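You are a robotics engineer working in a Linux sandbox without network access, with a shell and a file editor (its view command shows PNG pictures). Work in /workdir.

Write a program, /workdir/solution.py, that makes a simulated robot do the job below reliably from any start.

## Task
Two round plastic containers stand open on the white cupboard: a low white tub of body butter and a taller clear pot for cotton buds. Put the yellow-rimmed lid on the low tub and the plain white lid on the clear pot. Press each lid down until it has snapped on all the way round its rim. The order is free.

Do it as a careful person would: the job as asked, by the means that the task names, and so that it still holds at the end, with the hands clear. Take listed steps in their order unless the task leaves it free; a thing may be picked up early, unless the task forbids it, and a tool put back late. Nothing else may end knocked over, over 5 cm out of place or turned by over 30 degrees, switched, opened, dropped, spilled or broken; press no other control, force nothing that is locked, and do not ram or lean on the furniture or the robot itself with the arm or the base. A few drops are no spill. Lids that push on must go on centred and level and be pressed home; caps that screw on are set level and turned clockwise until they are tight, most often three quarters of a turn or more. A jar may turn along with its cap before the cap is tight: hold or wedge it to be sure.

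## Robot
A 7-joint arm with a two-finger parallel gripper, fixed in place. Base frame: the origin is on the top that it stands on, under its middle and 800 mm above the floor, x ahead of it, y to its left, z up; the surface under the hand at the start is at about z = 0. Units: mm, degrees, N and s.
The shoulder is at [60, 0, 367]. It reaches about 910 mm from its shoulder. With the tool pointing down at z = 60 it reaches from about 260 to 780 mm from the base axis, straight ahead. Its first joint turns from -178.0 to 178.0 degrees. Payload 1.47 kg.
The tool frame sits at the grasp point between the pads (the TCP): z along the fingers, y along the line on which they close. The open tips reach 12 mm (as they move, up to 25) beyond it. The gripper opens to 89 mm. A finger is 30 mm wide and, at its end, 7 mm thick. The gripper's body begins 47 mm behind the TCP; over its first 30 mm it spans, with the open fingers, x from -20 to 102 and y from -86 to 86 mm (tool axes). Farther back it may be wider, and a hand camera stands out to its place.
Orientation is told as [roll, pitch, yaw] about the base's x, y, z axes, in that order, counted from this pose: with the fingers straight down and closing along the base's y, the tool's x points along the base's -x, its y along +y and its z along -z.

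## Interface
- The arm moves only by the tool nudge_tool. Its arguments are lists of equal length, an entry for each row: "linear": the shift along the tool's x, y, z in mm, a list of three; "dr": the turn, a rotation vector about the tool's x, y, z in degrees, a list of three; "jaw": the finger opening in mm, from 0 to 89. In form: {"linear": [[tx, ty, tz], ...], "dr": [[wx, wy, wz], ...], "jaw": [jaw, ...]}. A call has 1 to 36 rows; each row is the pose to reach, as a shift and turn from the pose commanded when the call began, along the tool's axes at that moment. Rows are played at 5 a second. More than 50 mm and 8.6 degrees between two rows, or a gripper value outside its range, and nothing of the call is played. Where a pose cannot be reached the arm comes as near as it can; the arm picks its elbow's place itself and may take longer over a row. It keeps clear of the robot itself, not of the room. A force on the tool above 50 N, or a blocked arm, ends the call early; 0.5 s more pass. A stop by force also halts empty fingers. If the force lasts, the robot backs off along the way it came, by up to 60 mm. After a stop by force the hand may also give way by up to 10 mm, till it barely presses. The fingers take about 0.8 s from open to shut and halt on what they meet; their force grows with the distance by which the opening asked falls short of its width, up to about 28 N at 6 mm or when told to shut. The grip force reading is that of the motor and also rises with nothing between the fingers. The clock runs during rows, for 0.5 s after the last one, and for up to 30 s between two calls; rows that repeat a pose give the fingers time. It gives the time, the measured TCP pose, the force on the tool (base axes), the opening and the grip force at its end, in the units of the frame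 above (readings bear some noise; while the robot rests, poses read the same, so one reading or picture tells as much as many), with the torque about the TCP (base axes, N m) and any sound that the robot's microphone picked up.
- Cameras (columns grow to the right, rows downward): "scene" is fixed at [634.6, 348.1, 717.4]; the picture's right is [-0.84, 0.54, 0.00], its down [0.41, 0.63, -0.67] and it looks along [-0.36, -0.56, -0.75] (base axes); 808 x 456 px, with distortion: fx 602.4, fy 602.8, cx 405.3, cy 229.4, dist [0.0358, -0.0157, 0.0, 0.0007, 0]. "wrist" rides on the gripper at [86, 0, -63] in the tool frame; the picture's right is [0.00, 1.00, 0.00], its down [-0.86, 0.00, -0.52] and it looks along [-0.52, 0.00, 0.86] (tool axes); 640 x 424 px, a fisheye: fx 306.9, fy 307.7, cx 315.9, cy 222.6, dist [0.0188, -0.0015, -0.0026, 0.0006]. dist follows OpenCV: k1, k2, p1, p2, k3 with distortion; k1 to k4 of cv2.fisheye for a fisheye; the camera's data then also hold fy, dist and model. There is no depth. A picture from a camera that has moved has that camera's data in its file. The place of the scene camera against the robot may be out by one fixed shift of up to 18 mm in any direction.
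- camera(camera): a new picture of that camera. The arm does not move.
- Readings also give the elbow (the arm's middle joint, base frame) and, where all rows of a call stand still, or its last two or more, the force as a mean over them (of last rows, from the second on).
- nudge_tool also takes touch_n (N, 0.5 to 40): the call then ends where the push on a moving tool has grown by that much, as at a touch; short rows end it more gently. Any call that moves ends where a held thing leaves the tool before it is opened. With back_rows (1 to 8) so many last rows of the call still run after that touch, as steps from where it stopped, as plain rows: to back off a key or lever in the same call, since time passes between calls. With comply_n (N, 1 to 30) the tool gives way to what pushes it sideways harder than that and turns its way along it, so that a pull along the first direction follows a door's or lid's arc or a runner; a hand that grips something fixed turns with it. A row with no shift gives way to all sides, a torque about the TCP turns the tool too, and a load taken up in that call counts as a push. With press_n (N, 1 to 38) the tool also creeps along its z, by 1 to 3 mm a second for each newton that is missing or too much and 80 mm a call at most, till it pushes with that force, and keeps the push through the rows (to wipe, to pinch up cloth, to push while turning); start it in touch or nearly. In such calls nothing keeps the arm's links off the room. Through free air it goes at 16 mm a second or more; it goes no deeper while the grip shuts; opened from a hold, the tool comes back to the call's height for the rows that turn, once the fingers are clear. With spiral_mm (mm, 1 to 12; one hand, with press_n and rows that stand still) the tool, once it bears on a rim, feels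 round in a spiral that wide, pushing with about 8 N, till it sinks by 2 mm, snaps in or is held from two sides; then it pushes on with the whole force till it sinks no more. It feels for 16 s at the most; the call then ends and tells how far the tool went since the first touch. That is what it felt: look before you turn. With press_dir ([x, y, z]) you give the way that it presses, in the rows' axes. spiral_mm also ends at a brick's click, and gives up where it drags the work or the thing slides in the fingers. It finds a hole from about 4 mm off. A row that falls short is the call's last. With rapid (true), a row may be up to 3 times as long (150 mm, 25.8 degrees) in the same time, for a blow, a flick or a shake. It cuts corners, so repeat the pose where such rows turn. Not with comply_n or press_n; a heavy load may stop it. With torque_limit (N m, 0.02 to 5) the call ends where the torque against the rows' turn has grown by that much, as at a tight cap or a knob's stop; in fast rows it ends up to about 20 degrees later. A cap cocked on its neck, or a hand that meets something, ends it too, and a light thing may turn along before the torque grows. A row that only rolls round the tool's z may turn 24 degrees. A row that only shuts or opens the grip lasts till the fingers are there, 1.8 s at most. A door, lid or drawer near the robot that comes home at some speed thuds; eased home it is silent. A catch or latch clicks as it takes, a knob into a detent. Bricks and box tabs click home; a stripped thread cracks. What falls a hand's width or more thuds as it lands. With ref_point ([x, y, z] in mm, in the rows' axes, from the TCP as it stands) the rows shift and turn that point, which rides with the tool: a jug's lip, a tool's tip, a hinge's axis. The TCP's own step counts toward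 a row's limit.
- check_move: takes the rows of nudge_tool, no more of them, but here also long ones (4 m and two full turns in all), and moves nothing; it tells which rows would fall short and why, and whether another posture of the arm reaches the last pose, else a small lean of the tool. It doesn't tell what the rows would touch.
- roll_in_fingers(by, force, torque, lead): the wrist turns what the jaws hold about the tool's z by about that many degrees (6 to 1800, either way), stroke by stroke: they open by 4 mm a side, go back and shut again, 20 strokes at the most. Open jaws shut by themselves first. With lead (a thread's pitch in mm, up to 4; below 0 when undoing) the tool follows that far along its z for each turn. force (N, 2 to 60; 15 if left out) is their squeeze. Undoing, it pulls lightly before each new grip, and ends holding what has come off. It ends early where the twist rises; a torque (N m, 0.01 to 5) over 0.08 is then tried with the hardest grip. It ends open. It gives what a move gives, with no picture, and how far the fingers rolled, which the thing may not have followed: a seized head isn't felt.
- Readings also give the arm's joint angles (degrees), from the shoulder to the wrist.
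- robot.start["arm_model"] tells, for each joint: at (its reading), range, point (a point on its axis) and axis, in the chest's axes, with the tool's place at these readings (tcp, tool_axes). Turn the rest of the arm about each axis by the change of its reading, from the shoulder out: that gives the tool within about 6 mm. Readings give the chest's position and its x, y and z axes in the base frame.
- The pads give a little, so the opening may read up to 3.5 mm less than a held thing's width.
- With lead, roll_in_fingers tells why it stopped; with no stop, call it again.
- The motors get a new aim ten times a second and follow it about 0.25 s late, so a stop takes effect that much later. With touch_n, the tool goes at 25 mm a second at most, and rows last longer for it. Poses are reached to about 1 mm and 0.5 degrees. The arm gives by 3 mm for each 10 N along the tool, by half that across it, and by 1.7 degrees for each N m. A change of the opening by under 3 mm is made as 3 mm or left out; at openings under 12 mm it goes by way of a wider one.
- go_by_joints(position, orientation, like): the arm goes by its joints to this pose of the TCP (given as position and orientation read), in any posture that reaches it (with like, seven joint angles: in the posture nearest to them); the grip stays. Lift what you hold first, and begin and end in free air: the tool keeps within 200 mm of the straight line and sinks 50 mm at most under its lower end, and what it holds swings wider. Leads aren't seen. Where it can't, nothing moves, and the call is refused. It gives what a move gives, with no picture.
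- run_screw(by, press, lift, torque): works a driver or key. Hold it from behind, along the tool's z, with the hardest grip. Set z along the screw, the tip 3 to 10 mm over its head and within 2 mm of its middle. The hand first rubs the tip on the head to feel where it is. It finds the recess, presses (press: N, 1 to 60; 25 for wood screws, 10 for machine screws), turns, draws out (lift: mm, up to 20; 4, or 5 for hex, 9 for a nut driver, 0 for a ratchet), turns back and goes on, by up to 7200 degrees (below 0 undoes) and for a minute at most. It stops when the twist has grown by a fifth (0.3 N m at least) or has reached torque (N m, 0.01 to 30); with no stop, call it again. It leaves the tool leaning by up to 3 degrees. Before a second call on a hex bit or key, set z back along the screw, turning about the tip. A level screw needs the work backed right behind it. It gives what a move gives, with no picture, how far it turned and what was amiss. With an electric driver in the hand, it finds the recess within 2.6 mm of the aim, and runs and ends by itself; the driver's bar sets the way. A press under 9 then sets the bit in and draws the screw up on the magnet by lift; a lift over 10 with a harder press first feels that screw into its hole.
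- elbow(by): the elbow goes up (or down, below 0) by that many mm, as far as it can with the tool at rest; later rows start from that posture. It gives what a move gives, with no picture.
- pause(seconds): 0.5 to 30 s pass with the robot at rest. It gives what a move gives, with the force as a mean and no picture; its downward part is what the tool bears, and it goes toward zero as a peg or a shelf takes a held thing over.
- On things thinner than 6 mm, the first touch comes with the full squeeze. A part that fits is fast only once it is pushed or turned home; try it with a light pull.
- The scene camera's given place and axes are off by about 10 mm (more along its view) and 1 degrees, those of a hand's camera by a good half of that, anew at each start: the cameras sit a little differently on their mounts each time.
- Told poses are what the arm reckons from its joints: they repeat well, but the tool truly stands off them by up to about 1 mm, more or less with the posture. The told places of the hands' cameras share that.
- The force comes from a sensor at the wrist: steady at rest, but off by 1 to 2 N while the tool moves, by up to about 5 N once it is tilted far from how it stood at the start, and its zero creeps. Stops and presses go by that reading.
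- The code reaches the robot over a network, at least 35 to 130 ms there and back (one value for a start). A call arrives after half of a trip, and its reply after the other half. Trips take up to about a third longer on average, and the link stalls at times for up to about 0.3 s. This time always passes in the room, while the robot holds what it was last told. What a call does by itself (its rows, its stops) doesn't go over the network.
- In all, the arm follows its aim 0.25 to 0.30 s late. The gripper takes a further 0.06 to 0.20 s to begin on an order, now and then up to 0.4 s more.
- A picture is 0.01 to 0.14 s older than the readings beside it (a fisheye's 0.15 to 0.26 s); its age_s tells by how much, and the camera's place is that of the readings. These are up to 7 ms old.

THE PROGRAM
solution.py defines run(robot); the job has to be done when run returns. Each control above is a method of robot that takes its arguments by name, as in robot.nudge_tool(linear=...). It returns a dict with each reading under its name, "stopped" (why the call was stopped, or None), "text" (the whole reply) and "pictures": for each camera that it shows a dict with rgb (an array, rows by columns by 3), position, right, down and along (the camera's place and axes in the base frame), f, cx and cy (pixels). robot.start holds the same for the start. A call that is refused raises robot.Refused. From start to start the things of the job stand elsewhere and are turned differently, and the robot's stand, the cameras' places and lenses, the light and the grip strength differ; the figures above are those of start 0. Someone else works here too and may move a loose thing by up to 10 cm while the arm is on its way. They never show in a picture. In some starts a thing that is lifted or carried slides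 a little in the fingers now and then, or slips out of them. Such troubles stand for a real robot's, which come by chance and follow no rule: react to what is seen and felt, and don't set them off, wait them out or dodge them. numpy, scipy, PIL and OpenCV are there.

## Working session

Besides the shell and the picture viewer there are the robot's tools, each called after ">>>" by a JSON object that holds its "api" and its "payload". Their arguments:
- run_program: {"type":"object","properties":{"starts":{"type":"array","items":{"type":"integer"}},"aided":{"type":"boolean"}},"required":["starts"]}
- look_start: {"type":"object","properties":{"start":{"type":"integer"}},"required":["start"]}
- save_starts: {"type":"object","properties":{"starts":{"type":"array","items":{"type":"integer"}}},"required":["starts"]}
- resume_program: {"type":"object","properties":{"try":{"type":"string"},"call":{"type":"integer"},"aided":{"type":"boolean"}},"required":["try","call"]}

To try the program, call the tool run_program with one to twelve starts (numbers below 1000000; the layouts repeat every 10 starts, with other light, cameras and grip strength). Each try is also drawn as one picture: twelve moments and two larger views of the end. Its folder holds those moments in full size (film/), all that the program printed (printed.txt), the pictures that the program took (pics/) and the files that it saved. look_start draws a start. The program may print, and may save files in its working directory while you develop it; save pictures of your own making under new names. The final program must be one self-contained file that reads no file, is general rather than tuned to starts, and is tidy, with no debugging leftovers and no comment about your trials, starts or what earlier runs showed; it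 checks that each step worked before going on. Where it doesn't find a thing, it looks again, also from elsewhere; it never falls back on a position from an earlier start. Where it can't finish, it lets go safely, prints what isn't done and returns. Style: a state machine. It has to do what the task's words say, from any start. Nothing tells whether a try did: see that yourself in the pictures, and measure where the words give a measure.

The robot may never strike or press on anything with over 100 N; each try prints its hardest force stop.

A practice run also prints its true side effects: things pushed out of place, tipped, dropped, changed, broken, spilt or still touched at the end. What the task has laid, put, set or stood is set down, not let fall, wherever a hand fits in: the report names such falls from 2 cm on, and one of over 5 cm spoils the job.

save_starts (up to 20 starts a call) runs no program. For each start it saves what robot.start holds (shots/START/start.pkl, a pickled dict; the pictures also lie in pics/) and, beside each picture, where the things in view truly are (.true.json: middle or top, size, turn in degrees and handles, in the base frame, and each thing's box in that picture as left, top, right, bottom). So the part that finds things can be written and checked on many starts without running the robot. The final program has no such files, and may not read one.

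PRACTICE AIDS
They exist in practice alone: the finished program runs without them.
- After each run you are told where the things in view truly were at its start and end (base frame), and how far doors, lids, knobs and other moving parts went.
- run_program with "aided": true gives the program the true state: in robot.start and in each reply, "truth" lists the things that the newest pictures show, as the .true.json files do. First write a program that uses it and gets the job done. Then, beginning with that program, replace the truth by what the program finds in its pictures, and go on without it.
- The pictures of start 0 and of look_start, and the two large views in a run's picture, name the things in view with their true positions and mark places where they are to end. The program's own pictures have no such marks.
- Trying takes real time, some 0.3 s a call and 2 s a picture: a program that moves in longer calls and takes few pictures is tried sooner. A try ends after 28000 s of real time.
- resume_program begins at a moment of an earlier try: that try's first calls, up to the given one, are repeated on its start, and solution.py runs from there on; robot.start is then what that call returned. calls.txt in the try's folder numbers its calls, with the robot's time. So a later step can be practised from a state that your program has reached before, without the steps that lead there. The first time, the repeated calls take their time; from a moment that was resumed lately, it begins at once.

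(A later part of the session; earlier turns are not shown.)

>>> {"api": "run_program", "payload": {"starts": [20,21,22,23,24,25,26,27,29], "aided": true}}

```text
start 20: the program ran to its end; ended at 367 s after 253 calls; force stops 0; side effects: none; picture: runs/019_start20/film.png
truly, at the start (base frame, mm): body butter jar middle [288.0, -161.0, 25.0], turned 89.0 degrees; cotton bud pot middle [579.0, -121.0, 46.0], turned -78.0 degrees; cotton bud middle [556.0, -119.0, 40.0], turned -96.0 degrees; cotton bud middle [562.0, -106.0, 40.0], turned -132.0 degrees; cotton bud middle [559.0, -133.0, 40.0], turned -60.0 degrees; cotton bud middle [574.0, -99.0, 40.0], turned -168.0 degrees; cotton bud middle [570.0, -142.0, 40.0], turned -24.0 degrees; cotton bud middle [588.0, -100.0, 40.0], turned 156.0 degrees; cotton bud middle [584.0, -144.0, 40.0], turned 12.0 degrees; cotton bud middle [599.0, -110.0, 40.0], turned 120.0 degrees; lid middle [400.0, -150.0, 5.0], turned 180.0 degrees; cotton bud middle [596.0, -136.0, 40.0], turned 48.0 degrees; cotton bud middle [602.0, -124.0, 40.0], turned 84.0 degrees; cotton bud pot cap middle [400.0, 0.0, 6.0], turned 180.0 degrees
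truly, at the end (base frame, mm): body butter jar middle [307.0, -166.0, 25.0], turned 90.0 degrees; cotton bud pot middle [579.0, -124.0, 46.0], turned -77.0 degrees; cotton bud pot cap middle [579.0, -124.0, 88.0], turned -95.0 degrees; cotton bud middle [585.0, -146.0, 39.0], turned 13.0 degrees; cotton bud middle [596.0, -139.0, 40.0], turned 49.0 degrees; cotton bud middle [570.0, -145.0, 40.0], turned -23.0 degrees; cotton bud middle [602.0, -127.0, 40.0], turned 84.0 degrees; cotton bud middle [599.0, -113.0, 39.0], turned 120.0 degrees; cotton bud middle [556.0, -122.0, 40.0], turned -95.0 degrees; cotton bud middle [588.0, -104.0, 40.0], turned 157.0 degrees; cotton bud middle [562.0, -110.0, 40.0], turned -131.0 degrees; cotton bud middle [574.0, -102.0, 40.0], turned -167.0 degrees; lid middle [349.0, -153.0, 31.0], turned 179.0 degrees; oil warmer switch middle [874.0, -48.0, -10.0], turned to -12.0 degrees (shut -12.0, open 12.0); oil warmer plug middle [900.0, -288.0, 65.0], turned 180.0 degrees; oil warmer middle [910.0, -104.0, -30.0], turned 180.0 degrees
truly, parts that move: left cupboard door turns from 0 (shut) to 108 (open) degrees: 0 at the start, 0 to 0 on the way, 0 at the end; oil warmer switch turns from -12 (shut) to 12 (open) degrees: -12 at the start, -12 to -12 on the way, -12 at the end
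orie surv pick aim reco surv pick reco surv pick reco surv pick reco surv pick reco surv pick reco surv pick give surv pick aim reco surv pick aim seat rele insp pres insp | rail 39 | t 367.0
INJECT midway
Hindered in step aim: the lid has left the fingers
Not done: the yellow-rimmed lid snapped on the low tub.
Done: the white lid snapped on the clear pot.

start 21: the program ran to its end; ended at 351 s after 225 calls; force stops 0; side effects: none; picture: runs/019_start21/film.png
truly, at the start (base frame, mm): body butter jar middle [643.0, -125.0, 25.0], turned -161.0 degrees; cotton bud pot middle [554.0, -22.0, 46.0], turned -167.0 degrees; cotton bud middle [542.0, -3.0, 40.0], turned -149.0 degrees; cotton bud middle [556.0, 1.0, 40.0], turned 175.0 degrees; cotton bud middle [533.0, -13.0, 40.0], turned -113.0 degrees; cotton bud middle [569.0, -5.0, 40.0], turned 139.0 degrees; cotton bud middle [532.0, -27.0, 40.0], turned -77.0 degrees; cotton bud middle [576.0, -17.0, 40.0], turned 103.0 degrees; cotton bud pot cap middle [450.0, 0.0, 6.0], turned 180.0 degrees; cotton bud middle [539.0, -39.0, 40.0], turned -41.0 degrees; cotton bud middle [575.0, -31.0, 40.0], turned 67.0 degrees; cotton bud middle [552.0, -45.0, 40.0], turned -5.0 degrees; cotton bud middle [566.0, -42.0, 40.0], turned 31.0 degrees
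truly, at the end (base frame, mm): body butter jar middle [643.0, -129.0, 25.0], turned -161.0 degrees; cotton bud pot middle [552.0, -25.0, 46.0], turned -168.0 degrees; cotton bud pot cap middle [552.0, -25.0, 88.0], turned -180.0 degrees; cotton bud middle [574.0, -20.0, 39.0], turned 102.0 degrees; cotton bud middle [572.0, -35.0, 39.0], turned 66.0 degrees; cotton bud middle [566.0, -7.0, 39.0], turned 138.0 degrees; cotton bud middle [562.0, -45.0, 39.0], turned 30.0 degrees; lid middle [643.0, -129.0, 48.0], turned -179.0 degrees; oil warmer switch middle [924.0, -48.0, -10.0], turned to -12.0 degrees (shut -12.0, open 12.0); warming cup middle [947.0, 86.0, -20.0], turned 60.0 degrees; hair oil bottle middle [900.0, 200.0, 4.0], turned 180.0 degrees
truly, parts that move: oil warmer switch turns from -12 (shut) to 12 (open) degrees: -12 at the start, -12 to -12 on the way, -12 at the end; left cupboard door turns from 0 (shut) to 108 (open) degrees: 0 at the start, 0 to 0 on the way, 0 at the end
orie surv pick aim reco surv pick surv pick aim surv aim seat rele insp pres insp surv pick aim reco surv pick aim seat rele insp pres insp | rail 52 | t 351.3
INJECT high
Hindered in step aim: the lid has left the fingers
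Done: the yellow-rimmed lid snapped on the low tub.
Done: the white lid snapped on the clear pot.

start 22: the program ran to its end; ended at 343 s after 212 calls; force stops 0; side effects: none; picture: runs/019_start22/film.png
truly, at the start (base frame, mm): body butter jar middle [525.0, -106.0, 25.0], turned -108.0 degrees; cotton bud pot middle [545.0, -7.0, 46.0], turned -81.0 degrees; cotton bud middle [522.0, -4.0, 40.0], turned -99.0 degrees; cotton bud middle [525.0, -18.0, 40.0], turned -63.0 degrees; cotton bud middle [529.0, 9.0, 40.0], turned -135.0 degrees; cotton bud pot cap middle [400.0, 0.0, 6.0], turned 180.0 degrees; cotton bud middle [535.0, -28.0, 40.0], turned -27.0 degrees; cotton bud middle [541.0, 15.0, 40.0], turned -171.0 degrees; cotton bud middle [549.0, -30.0, 40.0], turned 9.0 degrees; cotton bud middle [555.0, 13.0, 40.0], turned 153.0 degrees; cotton bud middle [561.0, -23.0, 40.0], turned 45.0 degrees; cotton bud middle [565.0, 3.0, 40.0], turned 117.0 degrees; cotton bud middle [568.0, -11.0, 40.0], turned 81.0 degrees; lid middle [400.0, -150.0, 5.0], turned 180.0 degrees
truly, at the end (base frame, mm): body butter jar middle [523.0, -109.0, 25.0], turned -109.0 degrees; cotton bud pot middle [546.0, -12.0, 46.0], turned -84.0 degrees; cotton bud pot cap middle [546.0, -12.0, 88.0], turned -180.0 degrees; cotton bud middle [524.0, -7.0, 39.0], turned -102.0 degrees; cotton bud middle [533.0, 6.0, 39.0], turned -138.0 degrees; cotton bud middle [544.0, 10.0, 40.0], turned -174.0 degrees; cotton bud middle [525.0, -20.0, 39.0], turned -66.0 degrees; cotton bud middle [557.0, 8.0, 39.0], turned 150.0 degrees; cotton bud middle [567.0, -3.0, 40.0], turned 114.0 degrees; cotton bud middle [548.0, -35.0, 39.0], turned 6.0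 degrees; cotton bud middle [569.0, -16.0, 39.0], turned 78.0 degrees; cotton bud middle [563.0, -28.0, 39.0], turned 42.0 degrees; lid middle [523.0, -109.0, 48.0], turned 93.0 degrees; oil warmer switch middle [874.0, -48.0, -10.0], turned to -12.0 degrees (shut -12.0, open 12.0); warming cup middle [897.0, 86.0, -20.0], turned 60.0 degrees; hair oil bottle middle [850.0, 200.0, 4.0], turned 180.0 degrees
truly, parts that move: oil warmer switch turns from -12 (shut) to 12 (open) degrees: -12 at the start, -12 to -12 on the way, -12 at the end; left cupboard door turns from 0 (shut) to 108 (open) degrees: 0 at the start, 0 to 0 on the way, 0 at the end
orie surv pick aim seat reco surv pick aim seat rele insp pres insp surv pick aim seat reco surv pick aim seat aim seat rele insp pres insp | rail 41 | t 342.7
INJECT close
Hindered in step seat: the lid has left the fingers
Done: the yellow-rimmed lid snapped on the low tub.
Done: the white lid snapped on the clear pot.

start 23: the program ran to its end; ended at 269 s after 165 calls; force stops 0; side effects: none; picture: runs/019_start23/film.png
truly, at the start (base frame, mm): body butter jar middle [361.0, -88.0, 25.0], turned -107.0 degrees; cotton bud pot middle [602.0, -115.0, 46.0], turned 93.0 degrees; cotton bud pot cap middle [450.0, 0.0, 6.0], turned 180.0 degrees; cotton bud middle [588.0, -98.0, 40.0], turned -141.0 degrees; cotton bud middle [580.0, -109.0, 40.0], turned -105.0 degrees; cotton bud middle [601.0, -92.0, 40.0], turned -177.0 degrees; cotton bud middle [581.0, -124.0, 40.0], turned -69.0 degrees; cotton bud middle [614.0, -96.0, 40.0], turned 147.0 degrees; cotton bud middle [590.0, -134.0, 40.0], turned -33.0 degrees; cotton bud middle [623.0, -107.0, 40.0], turned 111.0 degrees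; cotton bud middle [603.0, -138.0, 40.0], turned 3.0 degrees; cotton bud middle [624.0, -121.0, 40.0], turned 75.0 degrees; cotton bud middle [616.0, -133.0, 40.0], turned 39.0 degrees; lid middle [450.0, -150.0, 5.0], turned 180.0 degrees
truly, at the end (base frame, mm): body butter jar middle [362.0, -92.0, 25.0], turned -106.0 degrees; cotton bud pot middle [602.0, -118.0, 46.0], turned 92.0 degrees; cotton bud pot cap middle [602.0, -118.0, 88.0], turned -180.0 degrees; cotton bud middle [617.0, -135.0, 40.0], turned 38.0 degrees; cotton bud middle [624.0, -124.0, 40.0], turned 74.0 degrees; cotton bud middle [624.0, -110.0, 40.0], turned 110.0 degrees; cotton bud middle [590.0, -137.0, 40.0], turned -34.0 degrees; cotton bud middle [615.0, -99.0, 40.0], turned 146.0 degrees; cotton bud middle [601.0, -95.0, 40.0], turned -178.0 degrees; cotton bud middle [580.0, -111.0, 40.0], turned -106.0 degrees; lid middle [362.0, -92.0, 48.0], turned -101.0 degrees; oil warmer switch middle [924.0, -48.0, -10.0], turned to -12.0 degrees (shut -12.0, open 12.0); oil warmer plug middle [950.0, -288.0, 65.0], turned 180.0 degrees; oil warmer middle [960.0, -104.0, -30.0], turned 180.0 degrees; oil warmer cord middle [953.0, -250.0, -25.0]; warming cup middle [947.0, 86.0, -20.0], turned 60.0 degrees
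truly, parts that move: oil warmer switch turns from -12 (shut) to 12 (open) degrees: -12 at the start, -12 to -12 on the way, -12 at the end; left cupboard door turns from 0 (shut) to 108 (open) degrees: 0 at the start, 0 to 0 on the way, 0 at the end
orie surv pick aim surv aim seat rele insp pres insp surv pick aim surv aim seat rele insp pres insp | rail 44 | t 269.3
INJECT box80
INJECT box80
Done: the yellow-rimmed lid snapped on the low tub.
Done: the white lid snapped on the clear pot.

start 24: the program ran to its end; ended at 272 s after 163 calls; force stops 0; side effects: none; picture: runs/019_start24/film.png
truly, at the start (base frame, mm): body butter jar middle [583.0, -44.0, 25.0], turned 146.0 degrees; cotton bud pot middle [345.0, -5.0, 46.0], turned 50.0 degrees; cotton bud pot cap middle [450.0, 0.0, 6.0], turned -180.0 degrees; lid middle [450.0, -150.0, 5.0], turned -180.0 degrees; cotton bud middle [366.0, -14.0, 40.0], turned 68.0 degrees; cotton bud middle [367.0, 0.0, 40.0], turned 104.0 degrees; cotton bud middle [357.0, -24.0, 40.0], turned 32.0 degrees; oil warmer switch middle [924.0, -48.0, -10.0], turned to -12.0 degrees (shut -12.0, open 12.0); cotton bud middle [360.0, 12.0, 40.0], turned 140.0 degrees; cotton bud middle [343.0, -28.0, 40.0], turned -4.0 degrees; cotton bud middle [347.0, 18.0, 40.0], turned 176.0 degrees; cotton bud middle [330.0, -22.0, 40.0], turned -40.0 degrees; cotton bud middle [333.0, 14.0, 40.0], turned -148.0 degrees; hair oil bottle cap middle [900.0, 200.0, 52.0], turned -180.0 degrees; cotton bud middle [323.0, -10.0, 40.0], turned -76.0 degrees; cotton bud middle [324.0, 4.0, 40.0], turned -112.0 degrees
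truly, at the end (base frame, mm): body butter jar middle [585.0, -47.0, 25.0], turned 146.0 degrees; cotton bud pot middle [345.0, -8.0, 46.0], turned 51.0 degrees; cotton bud pot cap middle [345.0, -8.0, 89.0], turned -125.0 degrees; cotton bud middle [324.0, 1.0, 40.0], turned -112.0 degrees; cotton bud middle [334.0, 12.0, 39.0], turned -148.0 degrees; cotton bud middle [347.0, 15.0, 40.0], turned 176.0 degrees; cotton bud middle [366.0, -16.0, 40.0], turned 69.0 degrees; cotton bud middle [359.0, 10.0, 40.0], turned 141.0 degrees; cotton bud middle [367.0, -2.0, 40.0], turned 105.0 degrees; lid middle [585.0, -47.0, 48.0], turned -175.0 degrees
truly, parts that move: oil warmer switch turns from -12 (shut) to 12 (open) degrees: -12 at the start, -12 to -12 on the way, -12 at the end; left cupboard door turns from 0 (shut) to 108 (open) degrees: 0 at the start, 0 to 0 on the way, 0 at the end
orie surv pick surv pick aim seat rele insp pres insp surv pick surv pick aim seat rele insp pres insp | rail 55 | t 272.3
INJECT lid60
INJECT lid60
Done: the yellow-rimmed lid snapped on the low tub.
Done: the white lid snapped on the clear pot.

start 25: the program ran to its end; ended at 274 s after 166 calls; force stops 0; side effects: none; picture: runs/019_start25/film.png
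truly, at the start (base frame, mm): body butter jar middle [552.0, 318.0, 25.0], turned 97.0 degrees; cotton bud pot middle [362.0, 447.0, 46.0], turned 31.0 degrees; cotton bud middle [339.0, 449.0, 40.0], turned -95.0 degrees; cotton bud middle [345.0, 462.0, 40.0], turned -131.0 degrees; cotton bud middle [342.0, 435.0, 40.0], turned -59.0 degrees; cotton bud middle [357.0, 469.0, 40.0], turned -167.0 degrees; cotton bud middle [353.0, 426.0, 40.0], turned -23.0 degrees; cotton bud middle [371.0, 468.0, 40.0], turned 157.0 degrees; cotton bud middle [367.0, 425.0, 40.0], turned 13.0 degrees; cotton bud middle [381.0, 459.0, 40.0], turned 121.0 degrees; cotton bud middle [379.0, 432.0, 40.0], turned 49.0 degrees; cotton bud middle [385.0, 445.0, 40.0], turned 85.0 degrees; cotton bud pot cap middle [318.0, 318.0, 6.0], turned -135.0 degrees; lid middle [424.0, 212.0, 5.0], turned -135.0 degrees
truly, at the end (base frame, mm): body butter jar middle [556.0, 315.0, 25.0], turned 98.0 degrees; cotton bud pot middle [366.0, 445.0, 46.0], turned 32.0 degrees; cotton bud pot cap middle [366.0, 445.0, 88.0], turned -125.0 degrees; cotton bud middle [348.0, 460.0, 40.0], turned -130.0 degrees; cotton bud middle [388.0, 444.0, 40.0], turned 86.0 degrees; cotton bud middle [360.0, 468.0, 40.0], turned -166.0 degrees; cotton bud middle [385.0, 458.0, 40.0], turned 122.0 degrees; cotton bud middle [374.0, 466.0, 40.0], turned 158.0 degrees; lid middle [556.0, 315.0, 48.0], turned -135.0 degrees; hair oil bottle middle [495.0, 778.0, 4.0], turned -135.0 degrees; oil warmer switch middle [687.0, 620.0, -10.0], turned to -12.0 degrees (shut -12.0, open 12.0); warming cup middle [609.0, 731.0, -20.0], turned 105.0 degrees
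truly, parts that move: oil warmer switch turns from -12 (shut) to 12 (open) degrees: -12 at the start, -12 to -12 on the way, -12 at the end; left cupboard door turns from 0 (shut) to 108 (open) degrees: 0 at the start, 0 to 0 on the way, 0 at the end
orie surv pick aim surv aim seat rele insp pres insp surv pick aim surv aim seat rele insp pres insp | rail 13 | t 273.9
INJECT box12
INJECT box12
Done: the yellow-rimmed lid snapped on the low tub.
Done: the white lid snapped on the clear pot.

start 26: the program ran to its end; ended at 340 s after 198 calls; force stops 0; side effects: none; picture: runs/019_start26/film.png
truly, at the start (base frame, mm): body butter jar middle [619.0, 102.0, 25.0], turned -78.0 degrees; cotton bud pot middle [644.0, 2.0, 46.0], turned 122.0 degrees; cotton bud middle [659.0, 20.0, 40.0], turned 140.0 degrees; cotton bud middle [646.0, 25.0, 40.0], turned 176.0 degrees; cotton bud middle [666.0, 8.0, 40.0], turned 104.0 degrees; cotton bud middle [632.0, 21.0, 40.0], turned -148.0 degrees; cotton bud middle [665.0, -7.0, 40.0], turned 68.0 degrees; cotton bud middle [623.0, 11.0, 40.0], turned -112.0 degrees; cotton bud middle [656.0, -17.0, 40.0], turned 32.0 degrees; cotton bud middle [622.0, -4.0, 40.0], turned -76.0 degrees; cotton bud middle [642.0, -21.0, 40.0], turned -4.0 degrees; cotton bud middle [629.0, -16.0, 40.0], turned -40.0 degrees; cotton bud pot cap middle [450.0, 50.0, 6.0], turned -180.0 degrees; lid middle [450.0, -100.0, 5.0], turned -180.0 degrees; oil warmer switch middle [924.0, 2.0, -10.0], turned to -12.0 degrees (shut -12.0, open 12.0); hair oil bottle cap middle [900.0, 250.0, 52.0], turned -180.0 degrees
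truly, at the end (base frame, mm): body butter jar middle [618.0, 99.0, 25.0], turned -79.0 degrees; cotton bud pot middle [644.0, -6.0, 46.0], turned 120.0 degrees; cotton bud pot cap middle [644.0, -6.0, 88.0], turned -174.0 degrees; cotton bud middle [666.0, -2.0, 39.0], turned 102.0 degrees; cotton bud middle [660.0, 10.0, 39.0], turned 138.0 degrees; cotton bud middle [646.0, 16.0, 40.0], turned 174.0 degrees; cotton bud middle [657.0, -25.0, 39.0], turned 30.0 degrees; cotton bud middle [632.0, 13.0, 39.0], turned -150.0 degrees; cotton bud middle [642.0, -29.0, 39.0], turned -6.0 degrees; cotton bud middle [623.0, 2.0, 39.0], turned -114.0 degrees; cotton bud middle [621.0, -9.0, 39.0], turned -78.0 degrees; cotton bud middle [627.0, -22.0, 39.0], turned -42.0 degrees; lid middle [618.0, 99.0, 48.0], turned 146.0 degrees; oil warmer switch middle [924.0, 2.0, -10.0], turned to -12.0 degrees (shut -12.0, open 12.0); warming cup middle [947.0, 136.0, -20.0], turned 60.0 degrees; oil warmer middle [960.0, -54.0, -30.0], turned -180.0 degrees
truly, parts that move: oil warmer switch turns from -12 (shut) to 12 (open) degrees: -12 at the start, -12 to -12 on the way, -12 at the end; left cupboard door turns from 0 (shut) to 108 (open) degrees: 0 at the start, 0 to 0 on the way, 0 at the end
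orie surv pick put_ surv pick aim seat rele insp pres insp surv pick put_ surv pick aim seat aim seat rele insp pres insp | rail 10 | t 339.9
INJECT aside
INJECT aside
Done: the yellow-rimmed lid snapped on the low tub.
Done: the white lid snapped on the clear pot.

start 27: the program ran to its end; ended at 434 s after 284 calls; force stops 0; side effects: none; picture: runs/019_start27/film.png
truly, at the start (base frame, mm): body butter jar middle [585.0, -226.0, 25.0], turned -44.0 degrees; cotton bud pot middle [612.0, 69.0, 46.0], turned 24.0 degrees; cotton bud pot cap middle [450.0, 0.0, 6.0], turned 180.0 degrees; cotton bud middle [590.0, 74.0, 40.0], turned -102.0 degrees; cotton bud middle [597.0, 86.0, 40.0], turned -138.0 degrees; cotton bud middle [591.0, 59.0, 40.0], turned -66.0 degrees; cotton bud middle [610.0, 92.0, 40.0], turned -174.0 degrees; cotton bud middle [601.0, 49.0, 40.0], turned -30.0 degrees; cotton bud middle [624.0, 89.0, 40.0], turned 150.0 degrees; cotton bud middle [614.0, 46.0, 40.0], turned 6.0 degrees; cotton bud middle [633.0, 78.0, 40.0], turned 114.0 degrees; cotton bud middle [627.0, 52.0, 40.0], turned 42.0 degrees; cotton bud middle [634.0, 64.0, 40.0], turned 78.0 degrees; lid middle [450.0, -150.0, 5.0], turned 180.0 degrees
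truly, at the end (base frame, mm): body butter jar middle [585.0, -227.0, 25.0], turned -44.0 degrees; cotton bud pot middle [614.0, 65.0, 46.0], turned 24.0 degrees; cotton bud pot cap middle [614.0, 65.0, 88.0], turned 179.0 degrees; cotton bud middle [612.0, 87.0, 40.0], turned -174.0 degrees; cotton bud middle [601.0, 83.0, 39.0], turned -138.0 degrees; cotton bud middle [625.0, 85.0, 39.0], turned 150.0 degrees; lid middle [450.0, -150.0, 5.0], turned 179.0 degrees; hair oil bottle middle [900.0, 200.0, 4.0], turned 180.0 degrees; warming cup middle [947.0, 86.0, -20.0], turned 60.0 degrees; oil warmer switch middle [924.0, -48.0, -10.0], turned to -12.0 degrees (shut -12.0, open 12.0); oil warmer middle [960.0, -104.0, -30.0], turned 180.0 degrees
truly, parts that move: oil warmer switch turns from -12 (shut) to 12 (open) degrees: -12 at the start, -12 to -12 on the way, -12 at the end; left cupboard door turns from 0 (shut) to 108 (open) degrees: 0 at the start, 0 to 0 on the way, 0 at the end
orie surv pick aim seat reco surv pick aim reco reco reco reco surv aim reco surv aim give surv pick aim seat reco surv pick surv pick surv pick surv pick surv pick surv pick aim seat rele insp pres insp | rail 54 | t 434.4
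INJECT hook
Hindered in step seat: the lid has left the fingers
Not done: the yellow-rimmed lid snapped on the low tub.
Done: the white lid snapped on the clear pot.

start 29: the program ran to its end; ended at 480 s after 325 calls; force stops 0; side effects: cotton bud pot/cap tipped; picture: runs/019_start29/film.png
truly, at the start (base frame, mm): body butter jar middle [548.0, -118.0, 25.0], turned 174.0 degrees; cotton bud pot middle [507.0, 31.0, 46.0], turned 85.0 degrees; cotton bud middle [486.0, 40.0, 40.0], turned -113.0 degrees; cotton bud middle [495.0, 50.0, 40.0], turned -149.0 degrees; cotton bud middle [485.0, 26.0, 40.0], turned -77.0 degrees; cotton bud middle [509.0, 54.0, 40.0], turned 175.0 degrees; cotton bud middle [492.0, 14.0, 40.0], turned -41.0 degrees; cotton bud middle [522.0, 48.0, 40.0], turned 139.0 degrees; cotton bud middle [505.0, 8.0, 40.0], turned -5.0 degrees; cotton bud middle [529.0, 36.0, 40.0], turned 103.0 degrees; cotton bud pot cap middle [400.0, 0.0, 6.0], turned 180.0 degrees; cotton bud middle [519.0, 11.0, 40.0], turned 31.0 degrees; cotton bud middle [528.0, 22.0, 40.0], turned 67.0 degrees
truly, at the end (base frame, mm): body butter jar middle [548.0, -118.0, 25.0], turned 174.0 degrees; cotton bud pot middle [508.0, 3.0, 46.0], turned 84.0 degrees; cotton bud pot cap middle [400.0, -151.0, 6.0], turned -58.0 degrees; lid middle [451.0, -61.0, 5.0], turned -62.0 degrees; cotton bud middle [492.0, -13.0, 39.0], turned -42.0 degrees; cotton bud middle [506.0, -20.0, 40.0], turned -6.0 degrees; cotton bud middle [486.0, 0.0, 39.0], turned -78.0 degrees; cotton bud middle [520.0, -16.0, 39.0], turned 30.0 degrees; cotton bud middle [486.0, 10.0, 39.0], turned -114.0 degrees; cotton bud middle [491.0, 17.0,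 39.0], turned -150.0 degrees; cotton bud middle [529.0, -6.0, 40.0], turned 66.0 degrees; cotton bud middle [531.0, 5.0, 39.0], turned 102.0 degrees; cotton bud middle [508.0, 26.0, 39.0], turned 174.0 degrees; cotton bud middle [528.0, 13.0, 39.0], turned 138.0 degrees
truly, parts that move: oil warmer switch turns from -12 (shut) to 12 (open) degrees: -12 at the start, -12 to -12 on the way, -12 at the end; left cupboard door turns from 0 (shut) to 108 (open) degrees: 0 at the start, 0 to 0 on the way, 0 at the end
orie surv pick aim reco surv give surv pick reco surv pick aim reco surv pick surv pick aim seat aim seat aim seat aim seat aim surv aim seat put_ surv pick aim seat aim seat aim seat aim seat aim seat put_ surv pick aim seat aim seat give | rail 38 | t 480.3
INJECT offside
Hindered in step aim: the lid has left the fingers
Not done: the yellow-rimmed lid snapped on the low tub.
Not done: the white lid snapped on the clear pot.
```

```bash
cd /workdir; cat > dev/brief.py <<'E'
import sys,re
run=sys.argv[1]; a,b=int(sys.argv[2]),int(sys.argv[3]); n=0; last=None
for l in open(f'/workdir/runs/{run}/trace.txt'):
    m=re.match(r'   \. #(\d+)',l)
    if m: n=int(m.group(1))
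    if not a<=n<=b or 'roomiest' in l: continue
    l=l.rstrip().replace('   . ','').replace(', ',',')
    if ' camera' in l:
        t=dict(re.findall(r'(\w+)(\[.*?\]/\d+)',l)); last=last or {}
        ch={k:v for k,v in t.items() if last.get(k)!=v}; last.update(t)
        if ch: print('     #%d'%n,' '.join(k+v for k,v in ch.items()))
    elif m:
        if 'STOP' in l or 'thud' in l or 'snap' in l: print('    ',re.sub(r'stopped in |the force on the tool changed by as much.*? ','',l)[:130])
    elif l.startswith('STATE'): print(l[6:],'#%d'%n)
    else: print(l[:120])
E
python3 dev/brief.py 019_start20 20 60; echo ------; python3 dev/brief.py 019_start27 24 100; echo -----; python3 dev/brief.py 019_start27 125 165
```

```text
INJECT midway
aim #25
     #28 jar[288,-161,25]/0 pot[579,-121,46]/0 lid[330,-153,31]/53 cap[400,0,6]/0
Hindered in step aim: the lid has left the fingers
recover #28
survey #30
   search yellow-rimmed lid [ 326.5 -154.1   28.7] sup 0.97
   search white lid [399.7  -0.5   0. ] sup 0.91
   search clear pot [ 579.6 -122.     0. ] sup 0.65
pick #43
   locate yellow-rimmed lid [ 326.8 -153.6   28.7] sup 0.98
   locate yellow-rimmed lid [ 327.  -153.7   28.7] sup 0.88
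     #49 descend   t72 [326.5,-153.9,60.9] [-0.2,0.1,-98.6] F [-0.1,-0.3,1.5] w 88.8 STOP row 4: a  tw-15 rail56
Hindered in step pick: stopped in row 4: the force on the tool changed by as much as was asked; the commanded pose now l
recover #49
survey #51
     #55 jar[293,-162,25]/0 lid[335,-153,31]/53
------
     #24 jar[585,-226,25]/0 pot[612,69,46]/0 lid[585,-227,129]/0 cap[450,0,6]/0
   see_held_lid True grip [-0.7  0.4 20.8  0.  -0.5] at [ 585.  -227.2  124.4] tilt 0.6 sup 0.85
   locate low tub [ 585.1 -226.3    0. ] sup 0.58
     #26 lid[585,-225,82]/0
   see_held_lid True grip [-0.7  0.2 20.4 -0.  -0.5] at [ 585.1 -225.7   77.6] tilt 0.0 sup 0.85
   locate low tub [ 585.1 -226.3    0. ] sup 0.73
INJECT hook
seat #29
     #31 seat      t52 [586.2,-218.1,78.4] [-0.1,-11.5,-93.1] F [-0.1,-0.1,0.8] w 60.1 STOP row 7: a  tw-41 rail130
     #32 jar[585,-227,25]/0 lid[586,-221,52]/10
Hindered in step seat: the lid has left the fingers
recover #32
survey #34
     #38 lid[585,-221,52]/9
   search yellow-rimmed lid [ 585.4 -222.2   47.3] sup 0.87
   search white lid [450.  -0.   0.] sup 0.86
   search clear pot [612.1  68.5   0. ] sup 0.72
pick #47
   locate yellow-rimmed lid [ 585.1 -221.9   47.3] sup 0.96
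   locate yellow-rimmed lid [ 585.4 -221.7   47.3] sup 0.87
aim #55
     #59 lid[585,-221,129]/9
   see_held_lid True grip [-0.1  0.5 20.3 -0.9 -8.9] at [ 585.5 -222.6  124.7] tilt 9.0 sup 0.83
   locate low tub [ 585.5 -226.5    0. ] sup 0.63
Hindered in step aim: the place is out of reach
recover #60
     #61 rise      t97 [586.4,-218.1,104.8] [-1.2,9.8,-92.1] F [0.4,0.8,1.1] w 72.0 STOP row 3: the arm was blocked; the commanded pose
Hindered in step recover: stopped in row 3: the arm was blocked; the commanded pose is now the measured one
recover #61
     #62 rise      t98 [583.5,-217.4,107.0] [-1.6,10.0,-92.3] F [0.3,0.1,-0.1] w 72.0 STOP row 3: the arm was blocked; the commanded po
Hindered in step recover: stopped in row 3: the arm was blocked; the commanded pose is now the measured one
recover #62
     #63 rise      t99 [583.5,-217.1,117.1] [-1.6,10.0,-92.3] F [0.4,0.4,0.1] w 72.0 STOP row 3: the arm was blocked; the commanded pos
Hindered in step recover: stopped in row 3: the arm was blocked; the commanded pose is now the measured one
recover #63
survey #64
     #68 lid[368,56,129]/8
     #71 lid[559,58,129]/8
     #74 lid[559,-52,129]/9
     #77 lid[370,-54,129]/9
   search white lid [450.1  -0.1   0. ] sup 0.86
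   search low tub [ 586.5 -227.7    0. ] sup 0.59
   search clear pot [611.9  68.5   0. ] sup 0.58
aim #77
     #80 lid[588,-223,129]/0
   see_held_lid True grip [-0.9  0.1 20.5 -0.8 -9.2] at [ 588.  -223.2  124. ] tilt 0.1 sup 0.88
   locate low tub [ 585.3 -227.     0. ] sup 0.60
     #81 descend   t124 [588.6,-226.3,139.9] [-0.8,9.1,-122.5] F [0.3,0.8,0.2] w 72.0 STOP row 4: the arm was blocked (hand on somethin
Hindered in step aim: stopped in row 4: the arm was blocked (hand on something outside); the commanded pose is now the m
recover #81
survey #82
     #86 lid[368,56,130]/9
     #89 lid[558,57,130]/8
     #92 lid[559,-52,129]/9
     #95 lid[370,-54,129]/9
   search white lid [450.   -0.2   0. ] sup 0.86
   search low tub [ 586.4 -227.8    0. ] sup 0.58
   search clear pot [612.   68.6   0. ] sup 0.56
aim #95
     #98 lid[589,-223,129]/0
   see_held_lid True grip [-0.5  0.2 20.8 -0.8 -9. ] at [ 588.6 -223.6  123.7] tilt 0.1 sup 0.88
   locate low tub [ 585.7 -226.6    0. ] sup 0.59
     #99 descend   t149 [588.9,-224.6,129.3] [-0.5,9.7,-122.5] F [0.1,-0.2,0.2] w 72.0 STOP row 6: the arm was blocked; the commanded p
Hindered in step aim: stopped in row 6: the arm was blocked; the commanded pose is now the measured one
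give_up #99
-----
aim #127
     #131 jar[585,-227,25]/0 pot[612,69,46]/0 cap[612,69,131]/0 lid[450,-150,5]/0
   see_held_lid True grip [-0.5  0.2 19.9 -0.1 -0.1] at [612.4  68.5 125. ] tilt 0.3 sup 0.84
   locate clear pot [611.9  68.4   0. ] sup 0.74
     #133 cap[612,69,125]/0
   see_held_lid True grip [-0.4  0.2 20.2 -0.  -0.3] at [612.2  68.7 118.7] tilt 0.4 sup 0.87
   locate clear pot [611.7  68.7   0. ] sup 0.78
INJECT hook
seat #136
     #138 seat      t214 [611.5,101.3,115.4] [0.0,-11.8,-88.1] F [-0.7,-0.8,4.2] w 60.1 STOP row 11:   tw-5 rail166
     #139 pot[613,69,45]/0 cap[613,74,94]/14
Hindered in step seat: the lid has left the fingers
recover #139
survey #141
     #145 pot[613,69,46]/0 cap[613,74,95]/14
   search yellow-rimmed lid [ 449.9 -150.4    0. ] sup 0.92
   search white lid [612.3  73.2  91. ] sup 0.56
   search low tub [ 584.8 -226.8    0. ] sup 0.58
pick #154
   locate white lid [612.8  73.5  91. ] sup 0.46
survey #157
```

```bash
cd /workdir; python3 dev/brief.py 019_start29 20 150
```

```text
INJECT offside
aim #25
     #28 jar[548,-118,25]/0 pot[507,31,46]/0 lid[452,-64,5]/180 cap[400,0,6]/0
Hindered in step aim: the lid has left the fingers
recover #28
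survey #30
   search yellow-rimmed lid None sup 0.00
   search white lid [398.6   0.5   0. ] sup 0.90
   search low tub [ 546.4 -117.4    0. ] sup 0.79
   search clear pot [505.6  31.1   0. ] sup 0.89
   search yellow-rimmed lid None sup 0.00
   search white lid [398.6   0.5   0. ] sup 0.90
   search low tub [ 546.6 -117.5    0. ] sup 0.80
   search clear pot [505.7  31.1   0. ] sup 0.89
give_up #51
survey #53
   search yellow-rimmed lid None sup 0.00
   search white lid [398.7   0.5   0. ] sup 0.90
   search low tub [ 546.6 -117.5    0. ] sup 0.80
   search clear pot [505.7  31.1   0. ] sup 0.89
pick #65
   locate white lid [398.3   0.2   0. ] sup 0.87
   locate white lid [398.8  -0.1   0. ] sup 0.90
     #71 descend   t102 [398.5,0.4,21.2] [0.1,-0.1,-124.0] F [0.3,-0.7,2.3] w 88.9 STOP row 7: a  tw-0 rail98
Hindered in step pick: stopped in row 7: the force on the tool changed by as much as was asked; the commanded pose now l
recover #71
survey #73
   search yellow-rimmed lid None sup 0.00
   search white lid [398.7   0.5   0. ] sup 0.90
   search low tub [ 546.6 -117.5    0. ] sup 0.78
   search clear pot [505.8  31.2   0. ] sup 0.90
pick #86
   locate white lid [398.5   0.4   0. ] sup 0.87
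   locate white lid [398.6  -0.1   0. ] sup 0.89
INJECT offside
aim #99
     #102 lid[451,-61,5]/180 cap[341,104,6]/180
Hindered in step aim: the lid has left the fingers
recover #102
survey #104
   search yellow-rimmed lid None sup 0.00
   search white lid [341.9  99.3   0. ] sup 0.57
   search low tub [ 546.6 -117.5    0. ] sup 0.78
   search clear pot [505.8  31.1   0. ] sup 0.90
pick #116
   locate white lid [340.7 102.2   0. ] sup 0.48
survey #119
   search yellow-rimmed lid None sup 0.00
   search white lid [339.2 104.6  -2.1] sup 0.78
   search low tub [ 546.6 -117.5    0. ] sup 0.80
   search clear pot [505.9  31.1   0. ] sup 0.89
pick #131
   locate white lid [339.8 104.4  -2.1] sup 0.65
   locate white lid [339.4 101.8  -2.1] sup 0.64
aim #139
     #143 cap[507,33,132]/180
   see_held_lid True grip [-7.  -0.2 21.   0.1  4.2] at [506.   24.3 124. ] tilt 4.3 sup 0.77
   locate clear pot [505.7  31.2   0. ] sup 0.87
     #145 cap[506,40,127]/176
   see_held_lid True grip [-7.3 -0.3 21.3 -0.   4. ] at [505.4  30.6 118.9] tilt 0.5 sup 0.78
   locate clear pot [505.7  30.9   0. ] sup 0.80
seat #145
     #147 seat      t208 [506.7,48.4,115.7] [0.2,-15.9,-89.1] F [-0.1,0.3,0.7] w 73.3 STOP row 8: a  tw-7 rail151
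     #148 cap[508,47,103]/164
   see_held_lid True grip [ 2.2 -0.7 18.   0.3  1. ] at [506.1  45.5  97.8] tilt 14.9 sup 0.93
aim #149
```

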